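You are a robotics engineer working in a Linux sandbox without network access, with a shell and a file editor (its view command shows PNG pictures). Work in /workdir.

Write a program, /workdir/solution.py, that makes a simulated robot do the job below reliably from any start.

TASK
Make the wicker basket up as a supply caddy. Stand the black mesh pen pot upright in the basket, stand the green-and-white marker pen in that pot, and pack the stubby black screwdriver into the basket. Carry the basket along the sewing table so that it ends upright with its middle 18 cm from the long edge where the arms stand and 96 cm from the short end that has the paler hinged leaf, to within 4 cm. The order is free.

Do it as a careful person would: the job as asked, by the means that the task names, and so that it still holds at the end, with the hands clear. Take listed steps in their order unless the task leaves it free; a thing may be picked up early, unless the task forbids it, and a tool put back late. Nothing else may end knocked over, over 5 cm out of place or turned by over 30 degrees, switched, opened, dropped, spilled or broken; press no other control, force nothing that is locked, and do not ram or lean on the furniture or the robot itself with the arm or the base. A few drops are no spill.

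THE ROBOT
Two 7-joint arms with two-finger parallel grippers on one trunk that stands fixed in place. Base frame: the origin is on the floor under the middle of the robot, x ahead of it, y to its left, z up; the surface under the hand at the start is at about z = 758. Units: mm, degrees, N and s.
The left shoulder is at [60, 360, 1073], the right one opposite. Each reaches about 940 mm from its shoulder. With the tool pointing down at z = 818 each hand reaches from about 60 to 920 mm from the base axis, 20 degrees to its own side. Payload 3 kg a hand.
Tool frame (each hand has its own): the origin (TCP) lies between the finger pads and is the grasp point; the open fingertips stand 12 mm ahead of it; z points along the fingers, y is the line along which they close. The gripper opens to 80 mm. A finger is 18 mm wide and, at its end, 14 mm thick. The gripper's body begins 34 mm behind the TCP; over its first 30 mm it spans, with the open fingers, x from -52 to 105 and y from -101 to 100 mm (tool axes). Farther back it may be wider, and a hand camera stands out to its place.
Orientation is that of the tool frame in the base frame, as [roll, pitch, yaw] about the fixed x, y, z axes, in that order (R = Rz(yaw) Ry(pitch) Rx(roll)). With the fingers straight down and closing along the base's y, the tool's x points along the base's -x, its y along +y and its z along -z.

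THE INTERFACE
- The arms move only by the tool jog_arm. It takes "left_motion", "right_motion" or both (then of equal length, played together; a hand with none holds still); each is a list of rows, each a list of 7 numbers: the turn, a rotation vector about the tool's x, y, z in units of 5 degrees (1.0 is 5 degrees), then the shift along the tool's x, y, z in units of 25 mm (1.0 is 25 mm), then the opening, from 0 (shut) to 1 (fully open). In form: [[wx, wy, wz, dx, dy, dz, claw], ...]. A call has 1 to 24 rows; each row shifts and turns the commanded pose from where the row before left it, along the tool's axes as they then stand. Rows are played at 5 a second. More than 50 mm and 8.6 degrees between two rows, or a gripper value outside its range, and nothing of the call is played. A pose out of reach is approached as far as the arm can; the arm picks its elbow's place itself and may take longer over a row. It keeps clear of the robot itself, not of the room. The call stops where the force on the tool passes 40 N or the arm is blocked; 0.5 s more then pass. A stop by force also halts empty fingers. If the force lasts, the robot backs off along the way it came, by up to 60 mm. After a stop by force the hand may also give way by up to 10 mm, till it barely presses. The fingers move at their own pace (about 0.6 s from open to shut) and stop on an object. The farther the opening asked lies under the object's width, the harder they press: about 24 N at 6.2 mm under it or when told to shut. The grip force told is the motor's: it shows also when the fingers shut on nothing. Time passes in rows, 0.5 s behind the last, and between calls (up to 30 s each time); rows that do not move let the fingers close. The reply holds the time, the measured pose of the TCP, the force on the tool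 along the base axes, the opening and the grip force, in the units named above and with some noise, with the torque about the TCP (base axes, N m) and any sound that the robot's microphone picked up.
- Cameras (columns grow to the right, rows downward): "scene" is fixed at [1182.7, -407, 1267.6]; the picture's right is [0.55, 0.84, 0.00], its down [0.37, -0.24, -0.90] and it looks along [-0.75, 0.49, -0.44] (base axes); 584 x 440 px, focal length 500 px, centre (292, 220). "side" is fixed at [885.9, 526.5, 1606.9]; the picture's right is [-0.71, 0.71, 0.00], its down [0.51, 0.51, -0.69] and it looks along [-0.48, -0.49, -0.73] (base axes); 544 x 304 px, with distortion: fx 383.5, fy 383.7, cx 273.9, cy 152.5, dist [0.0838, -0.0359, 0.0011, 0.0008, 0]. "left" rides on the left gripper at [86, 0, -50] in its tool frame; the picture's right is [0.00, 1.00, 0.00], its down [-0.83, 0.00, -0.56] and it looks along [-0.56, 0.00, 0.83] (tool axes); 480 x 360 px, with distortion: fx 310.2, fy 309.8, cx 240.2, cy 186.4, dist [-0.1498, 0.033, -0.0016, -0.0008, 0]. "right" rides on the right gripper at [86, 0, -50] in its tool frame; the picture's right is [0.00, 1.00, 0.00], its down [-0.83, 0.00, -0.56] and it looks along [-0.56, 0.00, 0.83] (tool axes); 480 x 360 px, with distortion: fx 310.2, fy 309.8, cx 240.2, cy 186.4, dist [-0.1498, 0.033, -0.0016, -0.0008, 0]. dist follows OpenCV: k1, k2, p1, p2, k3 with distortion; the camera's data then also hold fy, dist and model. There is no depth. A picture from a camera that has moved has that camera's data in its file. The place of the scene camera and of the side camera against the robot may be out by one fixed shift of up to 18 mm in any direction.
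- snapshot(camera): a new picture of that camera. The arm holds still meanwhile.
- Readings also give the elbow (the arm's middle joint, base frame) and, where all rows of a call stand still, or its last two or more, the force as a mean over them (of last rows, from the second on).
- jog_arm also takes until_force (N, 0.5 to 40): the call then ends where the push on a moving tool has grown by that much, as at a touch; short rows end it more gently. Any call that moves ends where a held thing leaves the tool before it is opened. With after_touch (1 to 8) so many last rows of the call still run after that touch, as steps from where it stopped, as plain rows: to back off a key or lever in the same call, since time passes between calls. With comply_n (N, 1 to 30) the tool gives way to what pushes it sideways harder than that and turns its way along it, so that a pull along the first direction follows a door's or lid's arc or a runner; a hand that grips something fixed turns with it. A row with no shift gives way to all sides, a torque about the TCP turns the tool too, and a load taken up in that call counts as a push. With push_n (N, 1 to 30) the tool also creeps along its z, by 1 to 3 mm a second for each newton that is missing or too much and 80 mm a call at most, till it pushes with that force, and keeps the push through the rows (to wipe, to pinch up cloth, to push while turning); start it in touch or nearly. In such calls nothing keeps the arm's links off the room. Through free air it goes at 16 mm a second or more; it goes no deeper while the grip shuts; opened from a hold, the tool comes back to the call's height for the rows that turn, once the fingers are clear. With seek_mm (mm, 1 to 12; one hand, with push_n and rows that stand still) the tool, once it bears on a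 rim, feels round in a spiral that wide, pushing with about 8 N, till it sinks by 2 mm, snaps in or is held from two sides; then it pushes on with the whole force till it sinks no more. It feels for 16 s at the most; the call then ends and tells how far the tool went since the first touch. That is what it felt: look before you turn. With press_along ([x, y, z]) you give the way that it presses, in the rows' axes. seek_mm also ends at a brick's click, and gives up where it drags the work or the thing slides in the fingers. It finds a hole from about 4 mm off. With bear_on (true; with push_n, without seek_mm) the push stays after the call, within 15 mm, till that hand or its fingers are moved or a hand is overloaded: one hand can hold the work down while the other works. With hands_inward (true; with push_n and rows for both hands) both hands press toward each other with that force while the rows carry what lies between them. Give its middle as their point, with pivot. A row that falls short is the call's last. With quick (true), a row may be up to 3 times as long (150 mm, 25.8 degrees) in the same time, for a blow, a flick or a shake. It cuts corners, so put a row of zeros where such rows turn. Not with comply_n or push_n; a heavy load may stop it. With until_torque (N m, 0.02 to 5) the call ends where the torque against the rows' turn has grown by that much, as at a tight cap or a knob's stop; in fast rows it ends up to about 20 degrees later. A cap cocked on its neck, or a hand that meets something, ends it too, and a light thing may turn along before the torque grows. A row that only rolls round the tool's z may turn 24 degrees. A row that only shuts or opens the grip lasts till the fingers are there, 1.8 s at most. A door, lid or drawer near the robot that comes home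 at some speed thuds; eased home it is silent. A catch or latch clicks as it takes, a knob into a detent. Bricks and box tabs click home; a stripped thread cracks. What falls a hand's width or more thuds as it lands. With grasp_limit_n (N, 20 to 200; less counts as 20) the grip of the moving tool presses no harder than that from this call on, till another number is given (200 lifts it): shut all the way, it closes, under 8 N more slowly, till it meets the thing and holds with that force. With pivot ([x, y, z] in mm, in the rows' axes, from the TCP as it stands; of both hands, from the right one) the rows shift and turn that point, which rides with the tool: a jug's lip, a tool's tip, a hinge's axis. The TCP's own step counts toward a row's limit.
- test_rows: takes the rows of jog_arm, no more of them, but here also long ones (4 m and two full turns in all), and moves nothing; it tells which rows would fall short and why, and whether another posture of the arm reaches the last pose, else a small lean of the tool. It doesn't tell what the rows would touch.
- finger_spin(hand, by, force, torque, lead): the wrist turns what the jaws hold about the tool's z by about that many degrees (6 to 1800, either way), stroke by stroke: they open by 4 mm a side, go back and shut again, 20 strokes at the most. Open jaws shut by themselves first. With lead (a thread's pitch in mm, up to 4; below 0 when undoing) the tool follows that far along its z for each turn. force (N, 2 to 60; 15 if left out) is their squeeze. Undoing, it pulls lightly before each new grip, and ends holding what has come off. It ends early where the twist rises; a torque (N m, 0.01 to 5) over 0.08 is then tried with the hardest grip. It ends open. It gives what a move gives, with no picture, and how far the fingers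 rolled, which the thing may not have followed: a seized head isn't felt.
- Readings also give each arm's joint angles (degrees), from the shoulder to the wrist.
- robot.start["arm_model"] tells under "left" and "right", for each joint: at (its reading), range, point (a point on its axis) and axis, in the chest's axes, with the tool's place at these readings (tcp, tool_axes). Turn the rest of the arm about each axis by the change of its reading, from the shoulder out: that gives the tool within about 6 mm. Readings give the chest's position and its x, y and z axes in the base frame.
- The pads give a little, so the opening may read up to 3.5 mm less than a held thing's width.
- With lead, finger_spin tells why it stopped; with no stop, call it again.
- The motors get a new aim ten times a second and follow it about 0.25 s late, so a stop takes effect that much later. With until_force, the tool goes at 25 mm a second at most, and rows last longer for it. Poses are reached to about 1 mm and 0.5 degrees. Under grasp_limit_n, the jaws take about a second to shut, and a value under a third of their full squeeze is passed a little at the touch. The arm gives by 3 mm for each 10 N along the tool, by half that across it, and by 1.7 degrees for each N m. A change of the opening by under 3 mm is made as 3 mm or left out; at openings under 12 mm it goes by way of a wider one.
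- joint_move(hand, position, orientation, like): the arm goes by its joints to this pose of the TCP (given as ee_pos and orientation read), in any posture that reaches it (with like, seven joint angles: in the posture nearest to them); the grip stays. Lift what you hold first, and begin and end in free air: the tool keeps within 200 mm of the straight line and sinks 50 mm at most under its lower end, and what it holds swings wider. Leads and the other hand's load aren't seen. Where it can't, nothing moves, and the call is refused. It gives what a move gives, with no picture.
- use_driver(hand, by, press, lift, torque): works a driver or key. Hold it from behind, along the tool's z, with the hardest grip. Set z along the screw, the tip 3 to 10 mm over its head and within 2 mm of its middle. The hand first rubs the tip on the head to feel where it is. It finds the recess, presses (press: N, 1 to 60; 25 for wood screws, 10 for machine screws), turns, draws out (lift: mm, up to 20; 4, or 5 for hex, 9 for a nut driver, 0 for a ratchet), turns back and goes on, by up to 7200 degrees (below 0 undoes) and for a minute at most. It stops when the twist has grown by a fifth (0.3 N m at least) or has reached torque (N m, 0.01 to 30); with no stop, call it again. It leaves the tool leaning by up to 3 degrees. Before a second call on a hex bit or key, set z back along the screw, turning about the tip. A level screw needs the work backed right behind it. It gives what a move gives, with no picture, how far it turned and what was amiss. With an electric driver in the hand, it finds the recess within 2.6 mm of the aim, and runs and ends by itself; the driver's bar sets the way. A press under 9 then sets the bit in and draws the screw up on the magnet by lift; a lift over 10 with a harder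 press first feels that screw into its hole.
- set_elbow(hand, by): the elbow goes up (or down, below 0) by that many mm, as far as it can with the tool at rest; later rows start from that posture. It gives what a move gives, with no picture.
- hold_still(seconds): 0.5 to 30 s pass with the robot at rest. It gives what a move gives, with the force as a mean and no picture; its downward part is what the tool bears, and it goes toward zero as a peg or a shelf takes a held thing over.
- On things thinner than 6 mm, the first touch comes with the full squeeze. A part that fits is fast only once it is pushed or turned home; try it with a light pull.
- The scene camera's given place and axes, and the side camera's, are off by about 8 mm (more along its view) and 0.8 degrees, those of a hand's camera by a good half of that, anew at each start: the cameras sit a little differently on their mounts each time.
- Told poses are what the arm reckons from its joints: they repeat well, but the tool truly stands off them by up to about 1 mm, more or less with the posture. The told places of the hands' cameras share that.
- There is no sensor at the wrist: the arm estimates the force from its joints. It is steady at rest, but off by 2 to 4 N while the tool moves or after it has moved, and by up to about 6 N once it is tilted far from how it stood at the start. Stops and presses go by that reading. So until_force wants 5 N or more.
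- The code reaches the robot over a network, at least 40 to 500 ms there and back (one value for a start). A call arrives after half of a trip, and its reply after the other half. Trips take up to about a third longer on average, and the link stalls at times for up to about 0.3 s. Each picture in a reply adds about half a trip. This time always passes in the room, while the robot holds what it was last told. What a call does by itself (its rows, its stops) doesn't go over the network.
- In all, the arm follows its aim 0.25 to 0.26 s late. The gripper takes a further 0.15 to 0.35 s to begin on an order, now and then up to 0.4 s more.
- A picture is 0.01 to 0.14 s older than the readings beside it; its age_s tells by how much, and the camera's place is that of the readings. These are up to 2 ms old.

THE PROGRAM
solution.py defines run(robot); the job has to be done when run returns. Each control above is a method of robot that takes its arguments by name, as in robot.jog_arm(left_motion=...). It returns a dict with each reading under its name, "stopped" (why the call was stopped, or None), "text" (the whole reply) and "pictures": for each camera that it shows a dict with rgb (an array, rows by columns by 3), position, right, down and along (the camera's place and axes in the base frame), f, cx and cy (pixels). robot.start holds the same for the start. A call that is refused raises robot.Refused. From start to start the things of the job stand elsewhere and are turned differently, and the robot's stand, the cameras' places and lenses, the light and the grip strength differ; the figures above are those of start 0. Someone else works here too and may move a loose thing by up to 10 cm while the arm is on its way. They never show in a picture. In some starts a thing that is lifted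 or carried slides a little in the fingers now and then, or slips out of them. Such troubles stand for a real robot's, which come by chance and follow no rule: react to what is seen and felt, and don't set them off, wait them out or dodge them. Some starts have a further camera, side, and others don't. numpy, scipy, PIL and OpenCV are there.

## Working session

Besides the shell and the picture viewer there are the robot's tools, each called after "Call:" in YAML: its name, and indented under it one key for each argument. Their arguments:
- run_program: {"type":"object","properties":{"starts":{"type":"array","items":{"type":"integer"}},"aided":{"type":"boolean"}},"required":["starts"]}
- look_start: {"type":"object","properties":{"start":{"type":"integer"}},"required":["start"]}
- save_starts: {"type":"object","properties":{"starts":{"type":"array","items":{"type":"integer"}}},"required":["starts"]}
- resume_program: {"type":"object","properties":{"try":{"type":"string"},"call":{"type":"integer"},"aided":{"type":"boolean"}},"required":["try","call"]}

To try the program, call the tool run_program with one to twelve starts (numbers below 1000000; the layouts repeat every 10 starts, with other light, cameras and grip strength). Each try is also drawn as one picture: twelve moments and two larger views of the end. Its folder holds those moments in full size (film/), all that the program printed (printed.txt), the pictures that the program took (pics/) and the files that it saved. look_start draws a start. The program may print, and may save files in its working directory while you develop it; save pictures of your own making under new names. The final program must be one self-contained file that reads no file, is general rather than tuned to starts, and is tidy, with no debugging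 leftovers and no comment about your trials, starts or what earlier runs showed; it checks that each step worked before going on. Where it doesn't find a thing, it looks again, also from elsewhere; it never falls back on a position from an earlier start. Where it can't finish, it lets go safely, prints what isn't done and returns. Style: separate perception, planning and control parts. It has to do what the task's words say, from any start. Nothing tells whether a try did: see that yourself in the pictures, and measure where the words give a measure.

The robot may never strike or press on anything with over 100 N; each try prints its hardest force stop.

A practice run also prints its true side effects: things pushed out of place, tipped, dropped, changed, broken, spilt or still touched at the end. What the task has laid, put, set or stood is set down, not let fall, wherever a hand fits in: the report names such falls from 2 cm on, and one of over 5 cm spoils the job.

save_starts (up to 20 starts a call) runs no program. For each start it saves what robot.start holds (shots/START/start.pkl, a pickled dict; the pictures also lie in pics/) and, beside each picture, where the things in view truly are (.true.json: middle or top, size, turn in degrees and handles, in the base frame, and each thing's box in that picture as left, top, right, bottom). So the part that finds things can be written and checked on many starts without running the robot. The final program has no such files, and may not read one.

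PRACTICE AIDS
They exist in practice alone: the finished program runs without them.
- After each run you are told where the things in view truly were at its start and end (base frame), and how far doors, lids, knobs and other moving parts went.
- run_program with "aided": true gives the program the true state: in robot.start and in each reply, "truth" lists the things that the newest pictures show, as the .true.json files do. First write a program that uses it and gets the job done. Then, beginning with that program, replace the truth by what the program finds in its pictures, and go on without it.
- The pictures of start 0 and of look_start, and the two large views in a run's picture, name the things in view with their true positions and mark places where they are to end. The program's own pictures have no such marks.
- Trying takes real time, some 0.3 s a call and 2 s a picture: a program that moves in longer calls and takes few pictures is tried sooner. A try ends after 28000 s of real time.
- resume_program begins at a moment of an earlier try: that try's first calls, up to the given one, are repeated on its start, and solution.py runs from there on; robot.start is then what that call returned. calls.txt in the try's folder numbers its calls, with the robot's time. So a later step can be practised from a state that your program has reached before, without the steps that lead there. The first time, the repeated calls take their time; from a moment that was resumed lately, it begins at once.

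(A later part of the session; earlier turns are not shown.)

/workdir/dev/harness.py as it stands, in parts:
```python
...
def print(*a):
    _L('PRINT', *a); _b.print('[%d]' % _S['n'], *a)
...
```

Call:
run_program:
  starts: [2000,2001,2002,2003,2004,2005,2006,2007,2008,2009]

```text
start 2000: the program ran to its end; ended at 304 s after 158 calls; force stops 0; side effects: none; picture: runs/043_start2000/film.png
truly, at the start (base frame, mm): pen pot middle [518.0, 365.0, 807.0], turned 29.0 degrees; basket top [660.0, 100.0, 766.0], turned -90.0 degrees; marker pen middle [718.0, -133.0, 767.0], turned 12.0 degrees; stubby screwdriver middle [683.0, -239.0, 774.0], turned -87.0 degrees; finished-work basket middle [660.0, 100.0, 808.0], turned -90.0 degrees; table front top [660.0, -60.0, 758.0], turned -90.0 degrees
truly, at the end (base frame, mm): pen pot middle [651.0, -108.0, 815.0], turned 24.0 degrees; basket top [652.0, -159.0, 766.0], turned -90.0 degrees; marker pen middle [642.0, -118.0, 834.0], turned 46.0 degrees; stubby screwdriver middle [671.0, -185.0, 782.0], turned 1.0 degrees; finished-work basket middle [652.0, -159.0, 808.0], turned -90.0 degrees; table front top [660.0, -60.0, 758.0], turned -90.0 degrees
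truly, parts that move: foot pressure screw turns from -180 (shut) to 180 (open) degrees: 0 at the start, 0 to 0 on the way, 0 at the end; winder spindle turns from 0 (shut) to 360 (open) degrees: 0 at the start, 0 to 0 on the way, 0 at the end; stitch length lever turns from 30 (shut) to -28 (open) degrees: 22 at the start, 22 to 22 on the way, 22 at the end; needle bar slides from -3 (shut) to 29 (open) mm: 7.7 at the start, 7.7 to 7.7 on the way, 7.7 at the end; middle table drawer slides from 0 (shut) to 240 (open) mm: 0 at the start, 0 to 0 on the way, 0 at the end; hand crank turns from 0 (shut) to 360 (open) degrees: -0 at the start, -0 to -0 on the way, -0 at the end; hand wheel turns from 0 (shut) to 360 (open) degrees: -0 at the start, -0 to -0 on the way, -0 at the end; bobbin winder lever turns from 0 (shut) to 50 (open) degrees: 0 at the start, 0 to 0 on the way, 0 at the end
Setback: the marker has left the left hand.
Done: the caddy is made up and stands at its place.

start 2001: the program ran to its end; ended at 281 s after 138 calls; force stops 0; side effects: none; picture: runs/043_start2001/film.png
truly, at the start (base frame, mm): pen pot middle [546.0, 476.0, 807.0], turned 116.0 degrees; basket top [639.0, 8.0, 766.0], turned -81.0 degrees; marker pen middle [589.0, -487.0, 767.0], turned -105.0 degrees; stubby screwdriver middle [834.0, -305.0, 774.0], turned -66.0 degrees; finished-work basket middle [639.0, 8.0, 808.0], turned -81.0 degrees; table front top [660.0, -160.0, 758.0], turned -90.0 degrees
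truly, at the end (base frame, mm): pen pot middle [652.0, -312.0, 815.0], turned 105.0 degrees; basket top [654.0, -260.0, 766.0], turned -90.0 degrees; marker pen middle [640.0, -303.0, 835.0], turned -42.0 degrees; stubby screwdriver middle [674.0, -234.0, 782.0], turned 1.0 degrees; finished-work basket middle [654.0, -260.0, 808.0], turned -90.0 degrees; table front top [660.0, -160.0, 758.0], turned -90.0 degrees
truly, parts that move: winder spindle turns from 0 (shut) to 360 (open) degrees: 0 at the start, 0 to 0 on the way, 0 at the end; foot pressure screw turns from -180 (shut) to 180 (open) degrees: 0 at the start, 0 to 0 on the way, 0 at the end; hand crank turns from 0 (shut) to 360 (open) degrees: -0 at the start, -0 to -0 on the way, -0 at the end; hand wheel turns from 0 (shut) to 360 (open) degrees: -0 at the start, -0 to -0 on the way, -0 at the end; bobbin winder lever turns from 0 (shut) to 50 (open) degrees: 0 at the start, 0 to 0 on the way, 0 at the end; needle bar slides from -3 (shut) to 29 (open) mm: 7.7 at the start, 7.7 to 7.7 on the way, 7.7 at the end; presser foot slides from 0 (shut) to 10 (open) mm: 1 at the start, 1 to 1 on the way, 1 at the end; thread tension dial turns from -120 (shut) to 120 (open) degrees: 0 at the start, 0 to 0 on the way, 0 at the end
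Setback: the marker has left the right hand.
Setback: the marker has left the right hand.
Done: the caddy is made up and stands at its place.

start 2002: the program ran to its end; ended at 263 s after 124 calls; force stops 0; side effects: none; picture: runs/043_start2002/film.png
truly, at the start (base frame, mm): pen pot middle [536.0, 446.0, 807.0], turned 126.0 degrees; basket top [644.0, 21.0, 766.0], turned 3.0 degrees; marker pen middle [535.0, -372.0, 767.0], turned -114.0 degrees; stubby screwdriver middle [606.0, -485.0, 774.0], turned -159.0 degrees; finished-work basket middle [644.0, 21.0, 808.0], turned 3.0 degrees; table front top [610.0, -110.0, 758.0], turned -90.0 degrees; hand crank middle [1000.0, -248.0, 956.0], turned to -0.0 degrees (shut 0.0, open 360.0); mobile phone middle [785.0, -365.0, 762.0], turned -86.0 degrees; thread take-up lever middle [1000.0, 163.0, 920.0], slid to -0.0 (shut -35.0, open 12.0); winder spindle middle [988.0, -108.0, 950.0], turned to 0.0 degrees (shut 0.0, open 360.0); foot pressure screw middle [1018.0, 146.0, 956.0], turned to 0.0 degrees (shut -180.0, open 180.0); phone pouch middle [895.0, 209.0, 765.0], its own corners [[737.0, 244.0, 759.0], [737.0, 150.0, 759.0], [1008.0, 143.0, 761.0], [1027.0, 274.0, 764.0]], 100% lying open
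truly, at the end (base frame, mm): pen pot middle [669.0, -211.0, 815.0], turned 92.0 degrees; basket top [610.0, -213.0, 766.0], turned 0.0 degrees; marker pen middle [682.0, -199.0, 836.0], turned -155.0 degrees; stubby screwdriver middle [586.0, -232.0, 782.0], turned -90.0 degrees; finished-work basket middle [610.0, -213.0, 808.0], turned 0.0 degrees; table front top [610.0, -110.0, 758.0], turned -90.0 degrees
truly, parts that move: hand crank turns from 0 (shut) to 360 (open) degrees: -0 at the start, -0 to -0 on the way, -0 at the end; thread take-up lever slides from -35 (shut) to 12 (open) mm: -0 at the start, -0 to -0 on the way, -0 at the end; winder spindle turns from 0 (shut) to 360 (open) degrees: 0 at the start, 0 to 0 on the way, 0 at the end; foot pressure screw turns from -180 (shut) to 180 (open) degrees: 0 at the start, 0 to 0 on the way, 0 at the end; middle table drawer slides from 0 (shut) to 240 (open) mm: 0 at the start, 0 to 0 on the way, 0 at the end; right table drawer slides from 0 (shut) to 240 (open) mm: 0 at the start, 0 to 0 on the way, 0 at the end; stitch length lever turns from 30 (shut) to -28 (open) degrees: 22 at the start, 22 to 22 on the way, 22 at the end; needle bar slides from -3 (shut) to 29 (open) mm: 7.7 at the start, 7.7 to 7.7 on the way, 7.7 at the end
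Setback: the pen pot is not where it was.
Done: the caddy is made up and stands at its place.

start 2003: the program ran to its end; ended at 219 s after 109 calls; force stops 0; side effects: none; picture: runs/043_start2003/film.png
truly, at the start (base frame, mm): pen pot middle [668.0, 373.0, 807.0], turned 105.0 degrees; basket top [660.0, 116.0, 766.0], turned -90.0 degrees; marker pen middle [839.0, -207.0, 767.0], turned -159.0 degrees; stubby screwdriver middle [550.0, -163.0, 774.0], turned -25.0 degrees; finished-work basket middle [660.0, 116.0, 808.0], turned -90.0 degrees; table front top [660.0, -110.0, 758.0], turned -90.0 degrees
truly, at the end (base frame, mm): pen pot middle [647.0, -155.0, 815.0], turned 136.0 degrees; basket top [652.0, -208.0, 766.0], turned -90.0 degrees; marker pen middle [643.0, -139.0, 836.0], turned 107.0 degrees; stubby screwdriver middle [629.0, -236.0, 782.0], turned -178.0 degrees; finished-work basket middle [652.0, -208.0, 808.0], turned -90.0 degrees; table front top [660.0, -110.0, 758.0], turned -90.0 degrees
truly, parts that move: foot pressure screw turns from -180 (shut) to 180 (open) degrees: 0 at the start, 0 to 0 on the way, 0 at the end; needle bar slides from -3 (shut) to 29 (open) mm: 7.7 at the start, 7.7 to 7.7 on the way, 7.7 at the end; thread tension dial turns from -120 (shut) to 120 (open) degrees: 0 at the start, 0 to 0 on the way, 0 at the end; middle table drawer slides from 0 (shut) to 240 (open) mm: 0 at the start, 0 to 0 on the way, 0 at the end; stitch length lever turns from 30 (shut) to -28 (open) degrees: 22 at the start, 22 to 22 on the way, 22 at the end; winder spindle turns from 0 (shut) to 360 (open) degrees: 0 at the start, 0 to 0 on the way, 0 at the end; presser foot slides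 from 0 (shut) to 10 (open) mm: 1 at the start, 1 to 1 on the way, 1 at the end; slide plate slides from 0 (shut) to 52 (open) mm: 0 at the start, 0 to 0 on the way, 0 at the end
Done: the caddy is made up and stands at its place.

start 2004: the program ran to its end; ended at 279 s after 134 calls; force stops 0; side effects: none; picture: runs/043_start2004/film.png
truly, at the start (base frame, mm): pen pot middle [693.0, 449.0, 807.0], turned -60.0 degrees; basket top [660.0, 50.0, 766.0], turned -90.0 degrees; marker pen middle [658.0, -384.0, 767.0], turned -142.0 degrees; stubby screwdriver middle [766.0, -176.0, 774.0], turned 19.0 degrees; finished-work basket middle [660.0, 50.0, 808.0], turned -90.0 degrees; table front top [660.0, -110.0, 758.0], turned -90.0 degrees
truly, at the end (base frame, mm): pen pot middle [659.0, -152.0, 815.0], turned -89.0 degrees; basket top [654.0, -209.0, 766.0], turned -91.0 degrees; marker pen middle [668.0, -137.0, 836.0], turned -111.0 degrees; stubby screwdriver middle [676.0, -242.0, 782.0], turned 0.0 degrees; finished-work basket middle [654.0, -209.0, 808.0], turned -91.0 degrees; table front top [660.0, -110.0, 758.0], turned -90.0 degrees
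truly, parts that move: foot pressure screw turns from -180 (shut) to 180 (open) degrees: 0 at the start, 0 to 0 on the way, 0 at the end; thread tension dial turns from -120 (shut) to 120 (open) degrees: 0 at the start, 0 to 0 on the way, 0 at the end; presser foot slides from 0 (shut) to 10 (open) mm: 1 at the start, 1 to 1 on the way, 1 at the end; winder spindle turns from 0 (shut) to 360 (open) degrees: 0 at the start, 0 to 0 on the way, 0 at the end; hand wheel turns from 0 (shut) to 360 (open) degrees: -0 at the start, -0 to -0 on the way, -0 at the end; hand crank turns from 0 (shut) to 360 (open) degrees: -0 at the start, -0 to -0 on the way, -0 at the end; bobbin winder lever turns from 0 (shut) to 50 (open) degrees: 0 at the start, 0 to 0 on the way, 0 at the end; stitch length lever turns from 30 (shut) to -28 (open) degrees: 22 at the start, 22 to 22 on the way, 22 at the end
Done: the caddy is made up and stands at its place.

start 2005: the program ran to its end; ended at 223 s after 110 calls; force stops 0; side effects: none; picture: runs/043_start2005/film.png
truly, at the start (base frame, mm): pen pot middle [579.0, 404.0, 807.0], turned 75.0 degrees; basket top [647.0, 167.0, 766.0], turned 88.0 degrees; marker pen middle [596.0, -359.0, 767.0], turned -7.0 degrees; stubby screwdriver middle [829.0, -216.0, 774.0], turned 103.0 degrees; finished-work basket middle [647.0, 167.0, 808.0], turned 88.0 degrees; table front top [660.0, -110.0, 758.0], turned -90.0 degrees
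truly, at the end (base frame, mm): pen pot middle [650.0, -147.0, 815.0], turned 107.0 degrees; basket top [654.0, -204.0, 766.0], turned 90.0 degrees; marker pen middle [655.0, -130.0, 836.0], turned 72.0 degrees; stubby screwdriver middle [633.0, -227.0, 782.0], turned -180.0 degrees; finished-work basket middle [654.0, -204.0, 808.0], turned 90.0 degrees; table front top [660.0, -110.0, 758.0], turned -90.0 degrees
truly, parts that move: foot pressure screw turns from -180 (shut) to 180 (open) degrees: 0 at the start, 0 to 0 on the way, 0 at the end; needle bar slides from -3 (shut) to 29 (open) mm: 7.7 at the start, 7.7 to 7.7 on the way, 7.7 at the end; hand crank turns from 0 (shut) to 360 (open) degrees: -0 at the start, -0 to -0 on the way, -0 at the end; hand wheel turns from 0 (shut) to 360 (open) degrees: -0 at the start, -0 to -0 on the way, -0 at the end; winder spindle turns from 0 (shut) to 360 (open) degrees: 0 at the start, 0 to 0 on the way, 0 at the end; bobbin winder lever turns from 0 (shut) to 50 (open) degrees: 0 at the start, 0 to 0 on the way, 0 at the end; middle table drawer slides from 0 (shut) to 240 (open) mm: 0 at the start, 0 to 0 on the way, 0 at the end; thread tension dial turns from -120 (shut) to 120 (open) degrees: 0 at the start, 0 to 0 on the way, 0 at the end
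Done: the caddy is made up and stands at its place.

start 2006: the program ran to its end; ended at 243 s after 106 calls; force stops 0; side effects: none; picture: runs/043_start2006/film.png
truly, at the start (base frame, mm): pen pot middle [540.0, 419.0, 807.0], turned -180.0 degrees; basket top [610.0, 100.0, 766.0], turned -90.0 degrees; marker pen middle [509.0, -167.0, 767.0], turned 36.0 degrees; stubby screwdriver middle [627.0, -431.0, 774.0], turned 105.0 degrees; finished-work basket middle [610.0, 100.0, 808.0], turned -90.0 degrees; table front top [610.0, -60.0, 758.0], turned -90.0 degrees
truly, at the end (base frame, mm): pen pot middle [602.0, -162.0, 815.0], turned 178.0 degrees; basket top [603.0, -163.0, 766.0], turned -89.0 degrees; marker pen middle [594.0, -178.0, 836.0], turned 55.0 degrees; stubby screwdriver middle [550.0, -274.0, 793.0], turned -157.0 degrees; finished-work basket middle [603.0, -163.0, 808.0], turned -89.0 degrees; table front top [610.0, -60.0, 758.0], turned -90.0 degrees
truly, parts that move: winder spindle turns from 0 (shut) to 360 (open) degrees: 0 at the start, 0 to 0 on the way, 0 at the end; stitch length lever turns from 30 (shut) to -28 (open) degrees: 22 at the start, 22 to 22 on the way, 22 at the end; hand crank turns from 0 (shut) to 360 (open) degrees: -0 at the start, -0 to -0 on the way, -0 at the end; hand wheel turns from 0 (shut) to 360 (open) degrees: -0 at the start, -0 to -0 on the way, -0 at the end; bobbin winder lever turns from 0 (shut) to 50 (open) degrees: 0 at the start, 0 to 0 on the way, 0 at the end; table leaf turns from 0 (shut) to 119 (open) degrees: -0 at the start, -0 to -0 on the way, -0 at the end; foot pressure screw turns from -180 (shut) to 180 (open) degrees: 0 at the start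, 0 to 0 on the way, 0 at the end; needle bar slides from -3 (shut) to 29 (open) mm: 7.7 at the start, 7.7 to 7.7 on the way, 7.7 at the end
Setback: the screwdriver has left the right hand.
Done: the caddy is made up and stands at its place.

start 2007: the program ran to its end; ended at 257 s after 134 calls; force stops 0; side effects: none; picture: runs/043_start2007/film.png
truly, at the start (base frame, mm): pen pot middle [539.0, 602.0, 807.0], turned -72.0 degrees; basket top [590.0, 130.0, 766.0], turned -98.0 degrees; marker pen middle [625.0, -351.0, 767.0], turned 145.0 degrees; stubby screwdriver middle [620.0, -179.0, 774.0], turned -112.0 degrees; finished-work basket middle [590.0, 130.0, 808.0], turned -98.0 degrees; table front top [610.0, -60.0, 758.0], turned -90.0 degrees; winder spindle middle [988.0, -58.0, 950.0], turned to 0.0 degrees (shut 0.0, open 360.0); navy thread spool middle [1000.0, -18.0, 968.0], turned -90.0 degrees
truly, at the end (base frame, mm): pen pot middle [604.0, -98.0, 815.0], turned -36.0 degrees; basket top [607.0, -152.0, 766.0], turned -89.0 degrees; marker pen middle [596.0, -85.0, 835.0], turned -75.0 degrees; stubby screwdriver middle [623.0, -178.0, 782.0], turned 1.0 degrees; finished-work basket middle [607.0, -152.0, 808.0], turned -89.0 degrees
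truly, parts that move: winder spindle turns from 0 (shut) to 360 (open) degrees: 0 at the start, 0 to 0 on the way, 0 at the end; foot pressure screw turns from -180 (shut) to 180 (open) degrees: 0 at the start, 0 to 0 on the way, 0 at the end; needle bar slides from -3 (shut) to 29 (open) mm: 7.7 at the start, 7.7 to 7.7 on the way, 7.7 at the end; stitch length lever turns from 30 (shut) to -28 (open) degrees: 22 at the start, 22 to 22 on the way, 22 at the end; hand wheel turns from 0 (shut) to 360 (open) degrees: -0 at the start, -0 to -0 on the way, -0 at the end; hand crank turns from 0 (shut) to 360 (open) degrees: -0 at the start, -0 to -0 on the way, -0 at the end; bobbin winder lever turns from 0 (shut) to 50 (open) degrees: 0 at the start, 0 to 0 on the way, 0 at the end; slide plate slides from 0 (shut) to 52 (open) mm: 0 at the start, 0 to 0 on the way, 0 at the end
Setback: the screwdriver has been moved.
Setback: the marker has left the right hand.
Done: the caddy is made up and stands at its place.

start 2008: the program ran to its end; ended at 233 s after 112 calls; force stops 0; side effects: none; picture: runs/043_start2008/film.png
truly, at the start (base frame, mm): pen pot middle [701.0, 333.0, 807.0], turned -91.0 degrees; basket top [660.0, 0.0, 766.0], turned -90.0 degrees; marker pen middle [592.0, -372.0, 767.0], turned 94.0 degrees; stubby screwdriver middle [765.0, -286.0, 774.0], turned 140.0 degrees; finished-work basket middle [660.0, 0.0, 808.0], turned -90.0 degrees; table front top [660.0, -160.0, 758.0], turned -90.0 degrees
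truly, at the end (base frame, mm): pen pot middle [652.0, -214.0, 815.0], turned -91.0 degrees; basket top [652.0, -261.0, 766.0], turned -91.0 degrees; marker pen middle [655.0, -198.0, 836.0], turned 72.0 degrees; stubby screwdriver middle [628.0, -282.0, 782.0], turned -180.0 degrees; finished-work basket middle [652.0, -261.0, 808.0], turned -91.0 degrees; table front top [660.0, -160.0, 758.0], turned -90.0 degrees
truly, parts that move: hand crank turns from 0 (shut) to 360 (open) degrees: -0 at the start, -0 to -0 on the way, -0 at the end; hand wheel turns from 0 (shut) to 360 (open) degrees: -0 at the start, -0 to -0 on the way, -0 at the end; winder spindle turns from 0 (shut) to 360 (open) degrees: 0 at the start, 0 to 0 on the way, 0 at the end; bobbin winder lever turns from 0 (shut) to 50 (open) degrees: 0 at the start, 0 to 0 on the way, 0 at the end; foot pressure screw turns from -180 (shut) to 180 (open) degrees: 0 at the start, 0 to 0 on the way, 0 at the end; presser foot slides from 0 (shut) to 10 (open) mm: 1 at the start, 1 to 1 on the way, 1 at the end; stitch length lever turns from 30 (shut) to -28 (open) degrees: 22 at the start, 22 to 22 on the way, 22 at the end; needle bar slides from -3 (shut) to 29 (open) mm: 7.7 at the start, 7.7 to 7.7 on the way, 7.7 at the end
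Done: the caddy is made up and stands at its place.

start 2009: the program ran to its end; ended at 226 s after 114 calls; force stops 0; side effects: none; picture: runs/043_start2009/film.png
truly, at the start (base frame, mm): pen pot middle [542.0, 422.0, 807.0], turned 113.0 degrees; basket top [623.0, 16.0, 766.0], turned 101.0 degrees; marker pen middle [572.0, -299.0, 767.0], turned -108.0 degrees; stubby screwdriver middle [663.0, -576.0, 774.0], turned -152.0 degrees; finished-work basket middle [623.0, 16.0, 808.0], turned 101.0 degrees; table front top [660.0, -160.0, 758.0], turned -90.0 degrees; winder spindle middle [1038.0, -158.0, 950.0], turned to 0.0 degrees (shut 0.0, open 360.0); mobile phone middle [835.0, -415.0, 762.0], turned -86.0 degrees
truly, at the end (base frame, mm): pen pot middle [648.0, -209.0, 815.0], turned 102.0 degrees; basket top [650.0, -261.0, 766.0], turned 91.0 degrees; marker pen middle [646.0, -194.0, 836.0], turned 105.0 degrees; stubby screwdriver middle [630.0, -294.0, 782.0], turned -177.0 degrees; finished-work basket middle [650.0, -261.0, 808.0], turned 91.0 degrees; table front top [660.0, -160.0, 758.0], turned -90.0 degrees
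truly, parts that move: winder spindle turns from 0 (shut) to 360 (open) degrees: 0 at the start, 0 to 0 on the way, 0 at the end; middle table drawer slides from 0 (shut) to 240 (open) mm: 0 at the start, 0 to 0 on the way, 0 at the end; stitch length lever turns from 30 (shut) to -28 (open) degrees: 22 at the start, 22 to 22 on the way, 22 at the end; needle bar slides from -3 (shut) to 29 (open) mm: 7.7 at the start, 7.7 to 7.7 on the way, 7.7 at the end; foot pressure screw turns from -180 (shut) to 180 (open) degrees: 0 at the start, 0 to 0 on the way, 0 at the end; presser foot slides from 0 (shut) to 10 (open) mm: 1 at the start, 1 to 1 on the way, 1 at the end; left table drawer slides from 0 (shut) to 240 (open) mm: 0 at the start, 0 to 0 on the way, 0 at the end; table leaf turns from 0 (shut) to 119 (open) degrees: -0 at the start, -0 to -0 on the way, -0 at the end
Done: the caddy is made up and stands at its place.
```

View /workdir/runs/043_start2006/film.png

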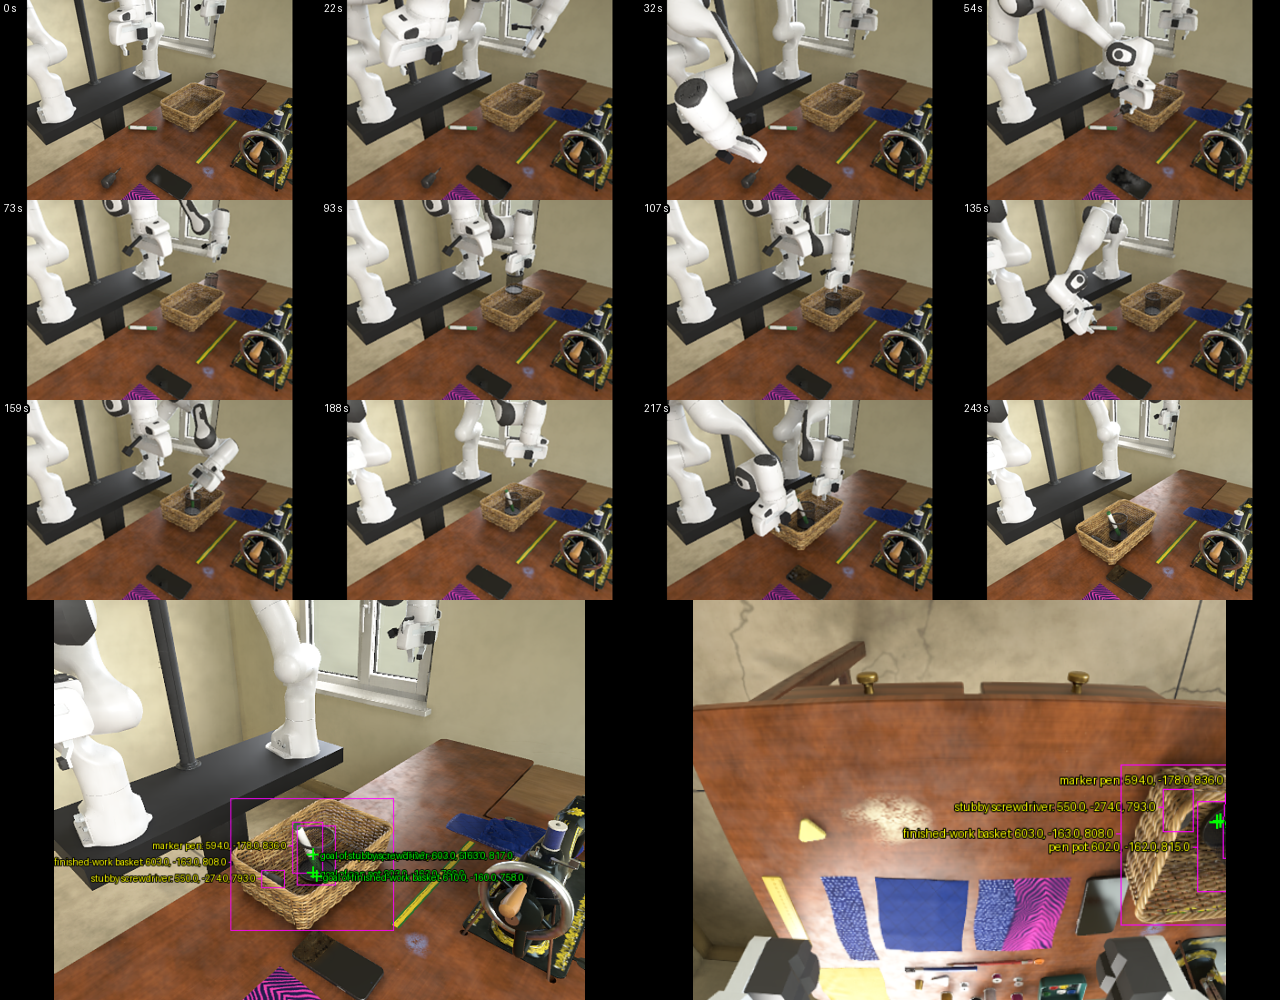

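```bash
cd /workdir; cat runs/043_start2006/printed.txt; ls runs/043_start2006/ runs/043_start2006/pics | head -80; sed -n 1,60p runs/043_start2006/calls.txt | cut -c1-160
```

```text
Setback: the screwdriver has left the right hand.
Done: the caddy is made up and stands at its place.
runs/043_start2006/:
calls.txt
film
film.png
pics
printed.txt
solution.py

runs/043_start2006/pics:
000_left.json
000_left.png
000_right.json
000_right.png
000_scene.json
000_scene.png
000_side.json
000_side.png
002_left.json
002_left.png
003_right.json
003_right.png
008_left.json
008_left.png
017_right.json
017_right.png
020_right.json
020_right.png
034_right.json
034_right.png
042_left.json
042_left.png
044_left.json
044_left.png
053_right.json
053_right.png
056_right.json
056_right.png
066_left.json
066_left.png
074_left.json
074_left.png
076_left.json
076_left.png
088_right.json
088_right.png
090_right.json
090_right.png
101_left.json
101_left.png
105_left.json
105_left.png
113_left.json
113_left.png
114_right.json
114_right.png
117_left.json
117_left.png
118_right.json
118_right.png
133_right.json
133_right.png
1 4.1 s jog_arm
2 4.5 s snapshot
3 5.4 s snapshot
4 16.3 s test_rows
5 20.2 s jog_arm
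6 20.5 s snapshot
7 21.8 s test_rows
8 26.4 s jog_arm
9 26.8 s test_rows
10 30.3 s jog_arm
11 32.3 s jog_arm
12 32.7 s snapshot
13 37.5 s jog_arm
14 37.8 s snapshot
15 41.6 s jog_arm
16 43.7 s jog_arm
17 45.6 s jog_arm
18 47.5 s jog_arm
19 48.0 s test_rows
20 53.7 s jog_arm
21 56.5 s jog_arm
22 58.0 s jog_arm
23 58.5 s test_rows
24 61.9 s jog_arm
25 62.3 s snapshot
26 63.5 s test_rows
27 67.2 s jog_arm
28 67.6 s test_rows
29 71.3 s jog_arm
30 72.8 s jog_arm
31 73.2 s snapshot
32 77.3 s jog_arm
33 77.7 s snapshot
34 81.5 s jog_arm
35 83.0 s jog_arm
36 84.8 s jog_arm
37 87.5 s jog_arm
38 88.2 s test_rows
39 92.4 s jog_arm
40 92.8 s snapshot
41 95.4 s jog_arm
42 95.8 s snapshot
43 100.0 s jog_arm
44 103.1 s jog_arm
45 104.6 s jog_arm
46 107.3 s jog_arm
47 108.8 s jog_arm
48 109.2 s test_rows
49 112.3 s jog_arm
50 112.7 s snapshot
51 117.1 s jog_arm
52 117.5 s test_rows
53 123.2 s jog_arm
54 124.8 s jog_arm
55 126.3 s jog_arm
56 126.6 s snapshot
57 131.0 s jog_arm
58 131.3 s snapshot
59 134.6 s jog_arm
60 136.5 s jog_arm
```

```bash
cd /workdir; cat > dev/ends.py <<'EOF'
import sys, glob
from PIL import Image, ImageDraw
dirs=sorted(glob.glob(f'runs/{sys.argv[1]}_start*'))
tiles=[]
for d in dirs:
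    hands=sorted(p for p in glob.glob(d+'/pics/*.png') if 'left' in p or 'right' in p)
    im=Image.open(hands[-1]).convert('RGB').resize((360,270)); ImageDraw.Draw(im).text((4,4),d[-9:],fill=(0,255,255)); tiles.append(im)
W=4; H=(len(tiles)+W-1)//W
m=Image.new('RGB',(360*W,270*H))
for i,t in enumerate(tiles): m.paste(t,(360*(i%W),270*(i//W)))
m.save('dev/m.png')
EOF
python3 dev/ends.py 043; python3 - <<'EOF'
import numpy as np
E={2000:((652,-159),(660,-60)),2001:((654,-260),(660,-160)),2002:((610,-213),(610,-110)),2003:((652,-208),(660,-110)),2004:((654,-209),(660,-110)),2005:((654,-204),(660,-110)),2006:((603,-163),(610,-60)),2007:((607,-152),(610,-60)),2008:((652,-261),(660,-160)),2009:((650,-261),(660,-160))}
print({k:round(float(np.hypot(b[0]-t[0],b[1]-t[1]+100)),1) for k,(b,t) in E.items()})
EOF
```

```text
{2000: 8.1, 2001: 6.0, 2002: 3.0, 2003: 8.2, 2004: 6.1, 2005: 8.5, 2006: 7.6, 2007: 8.5, 2008: 8.1, 2009: 10.0}
```

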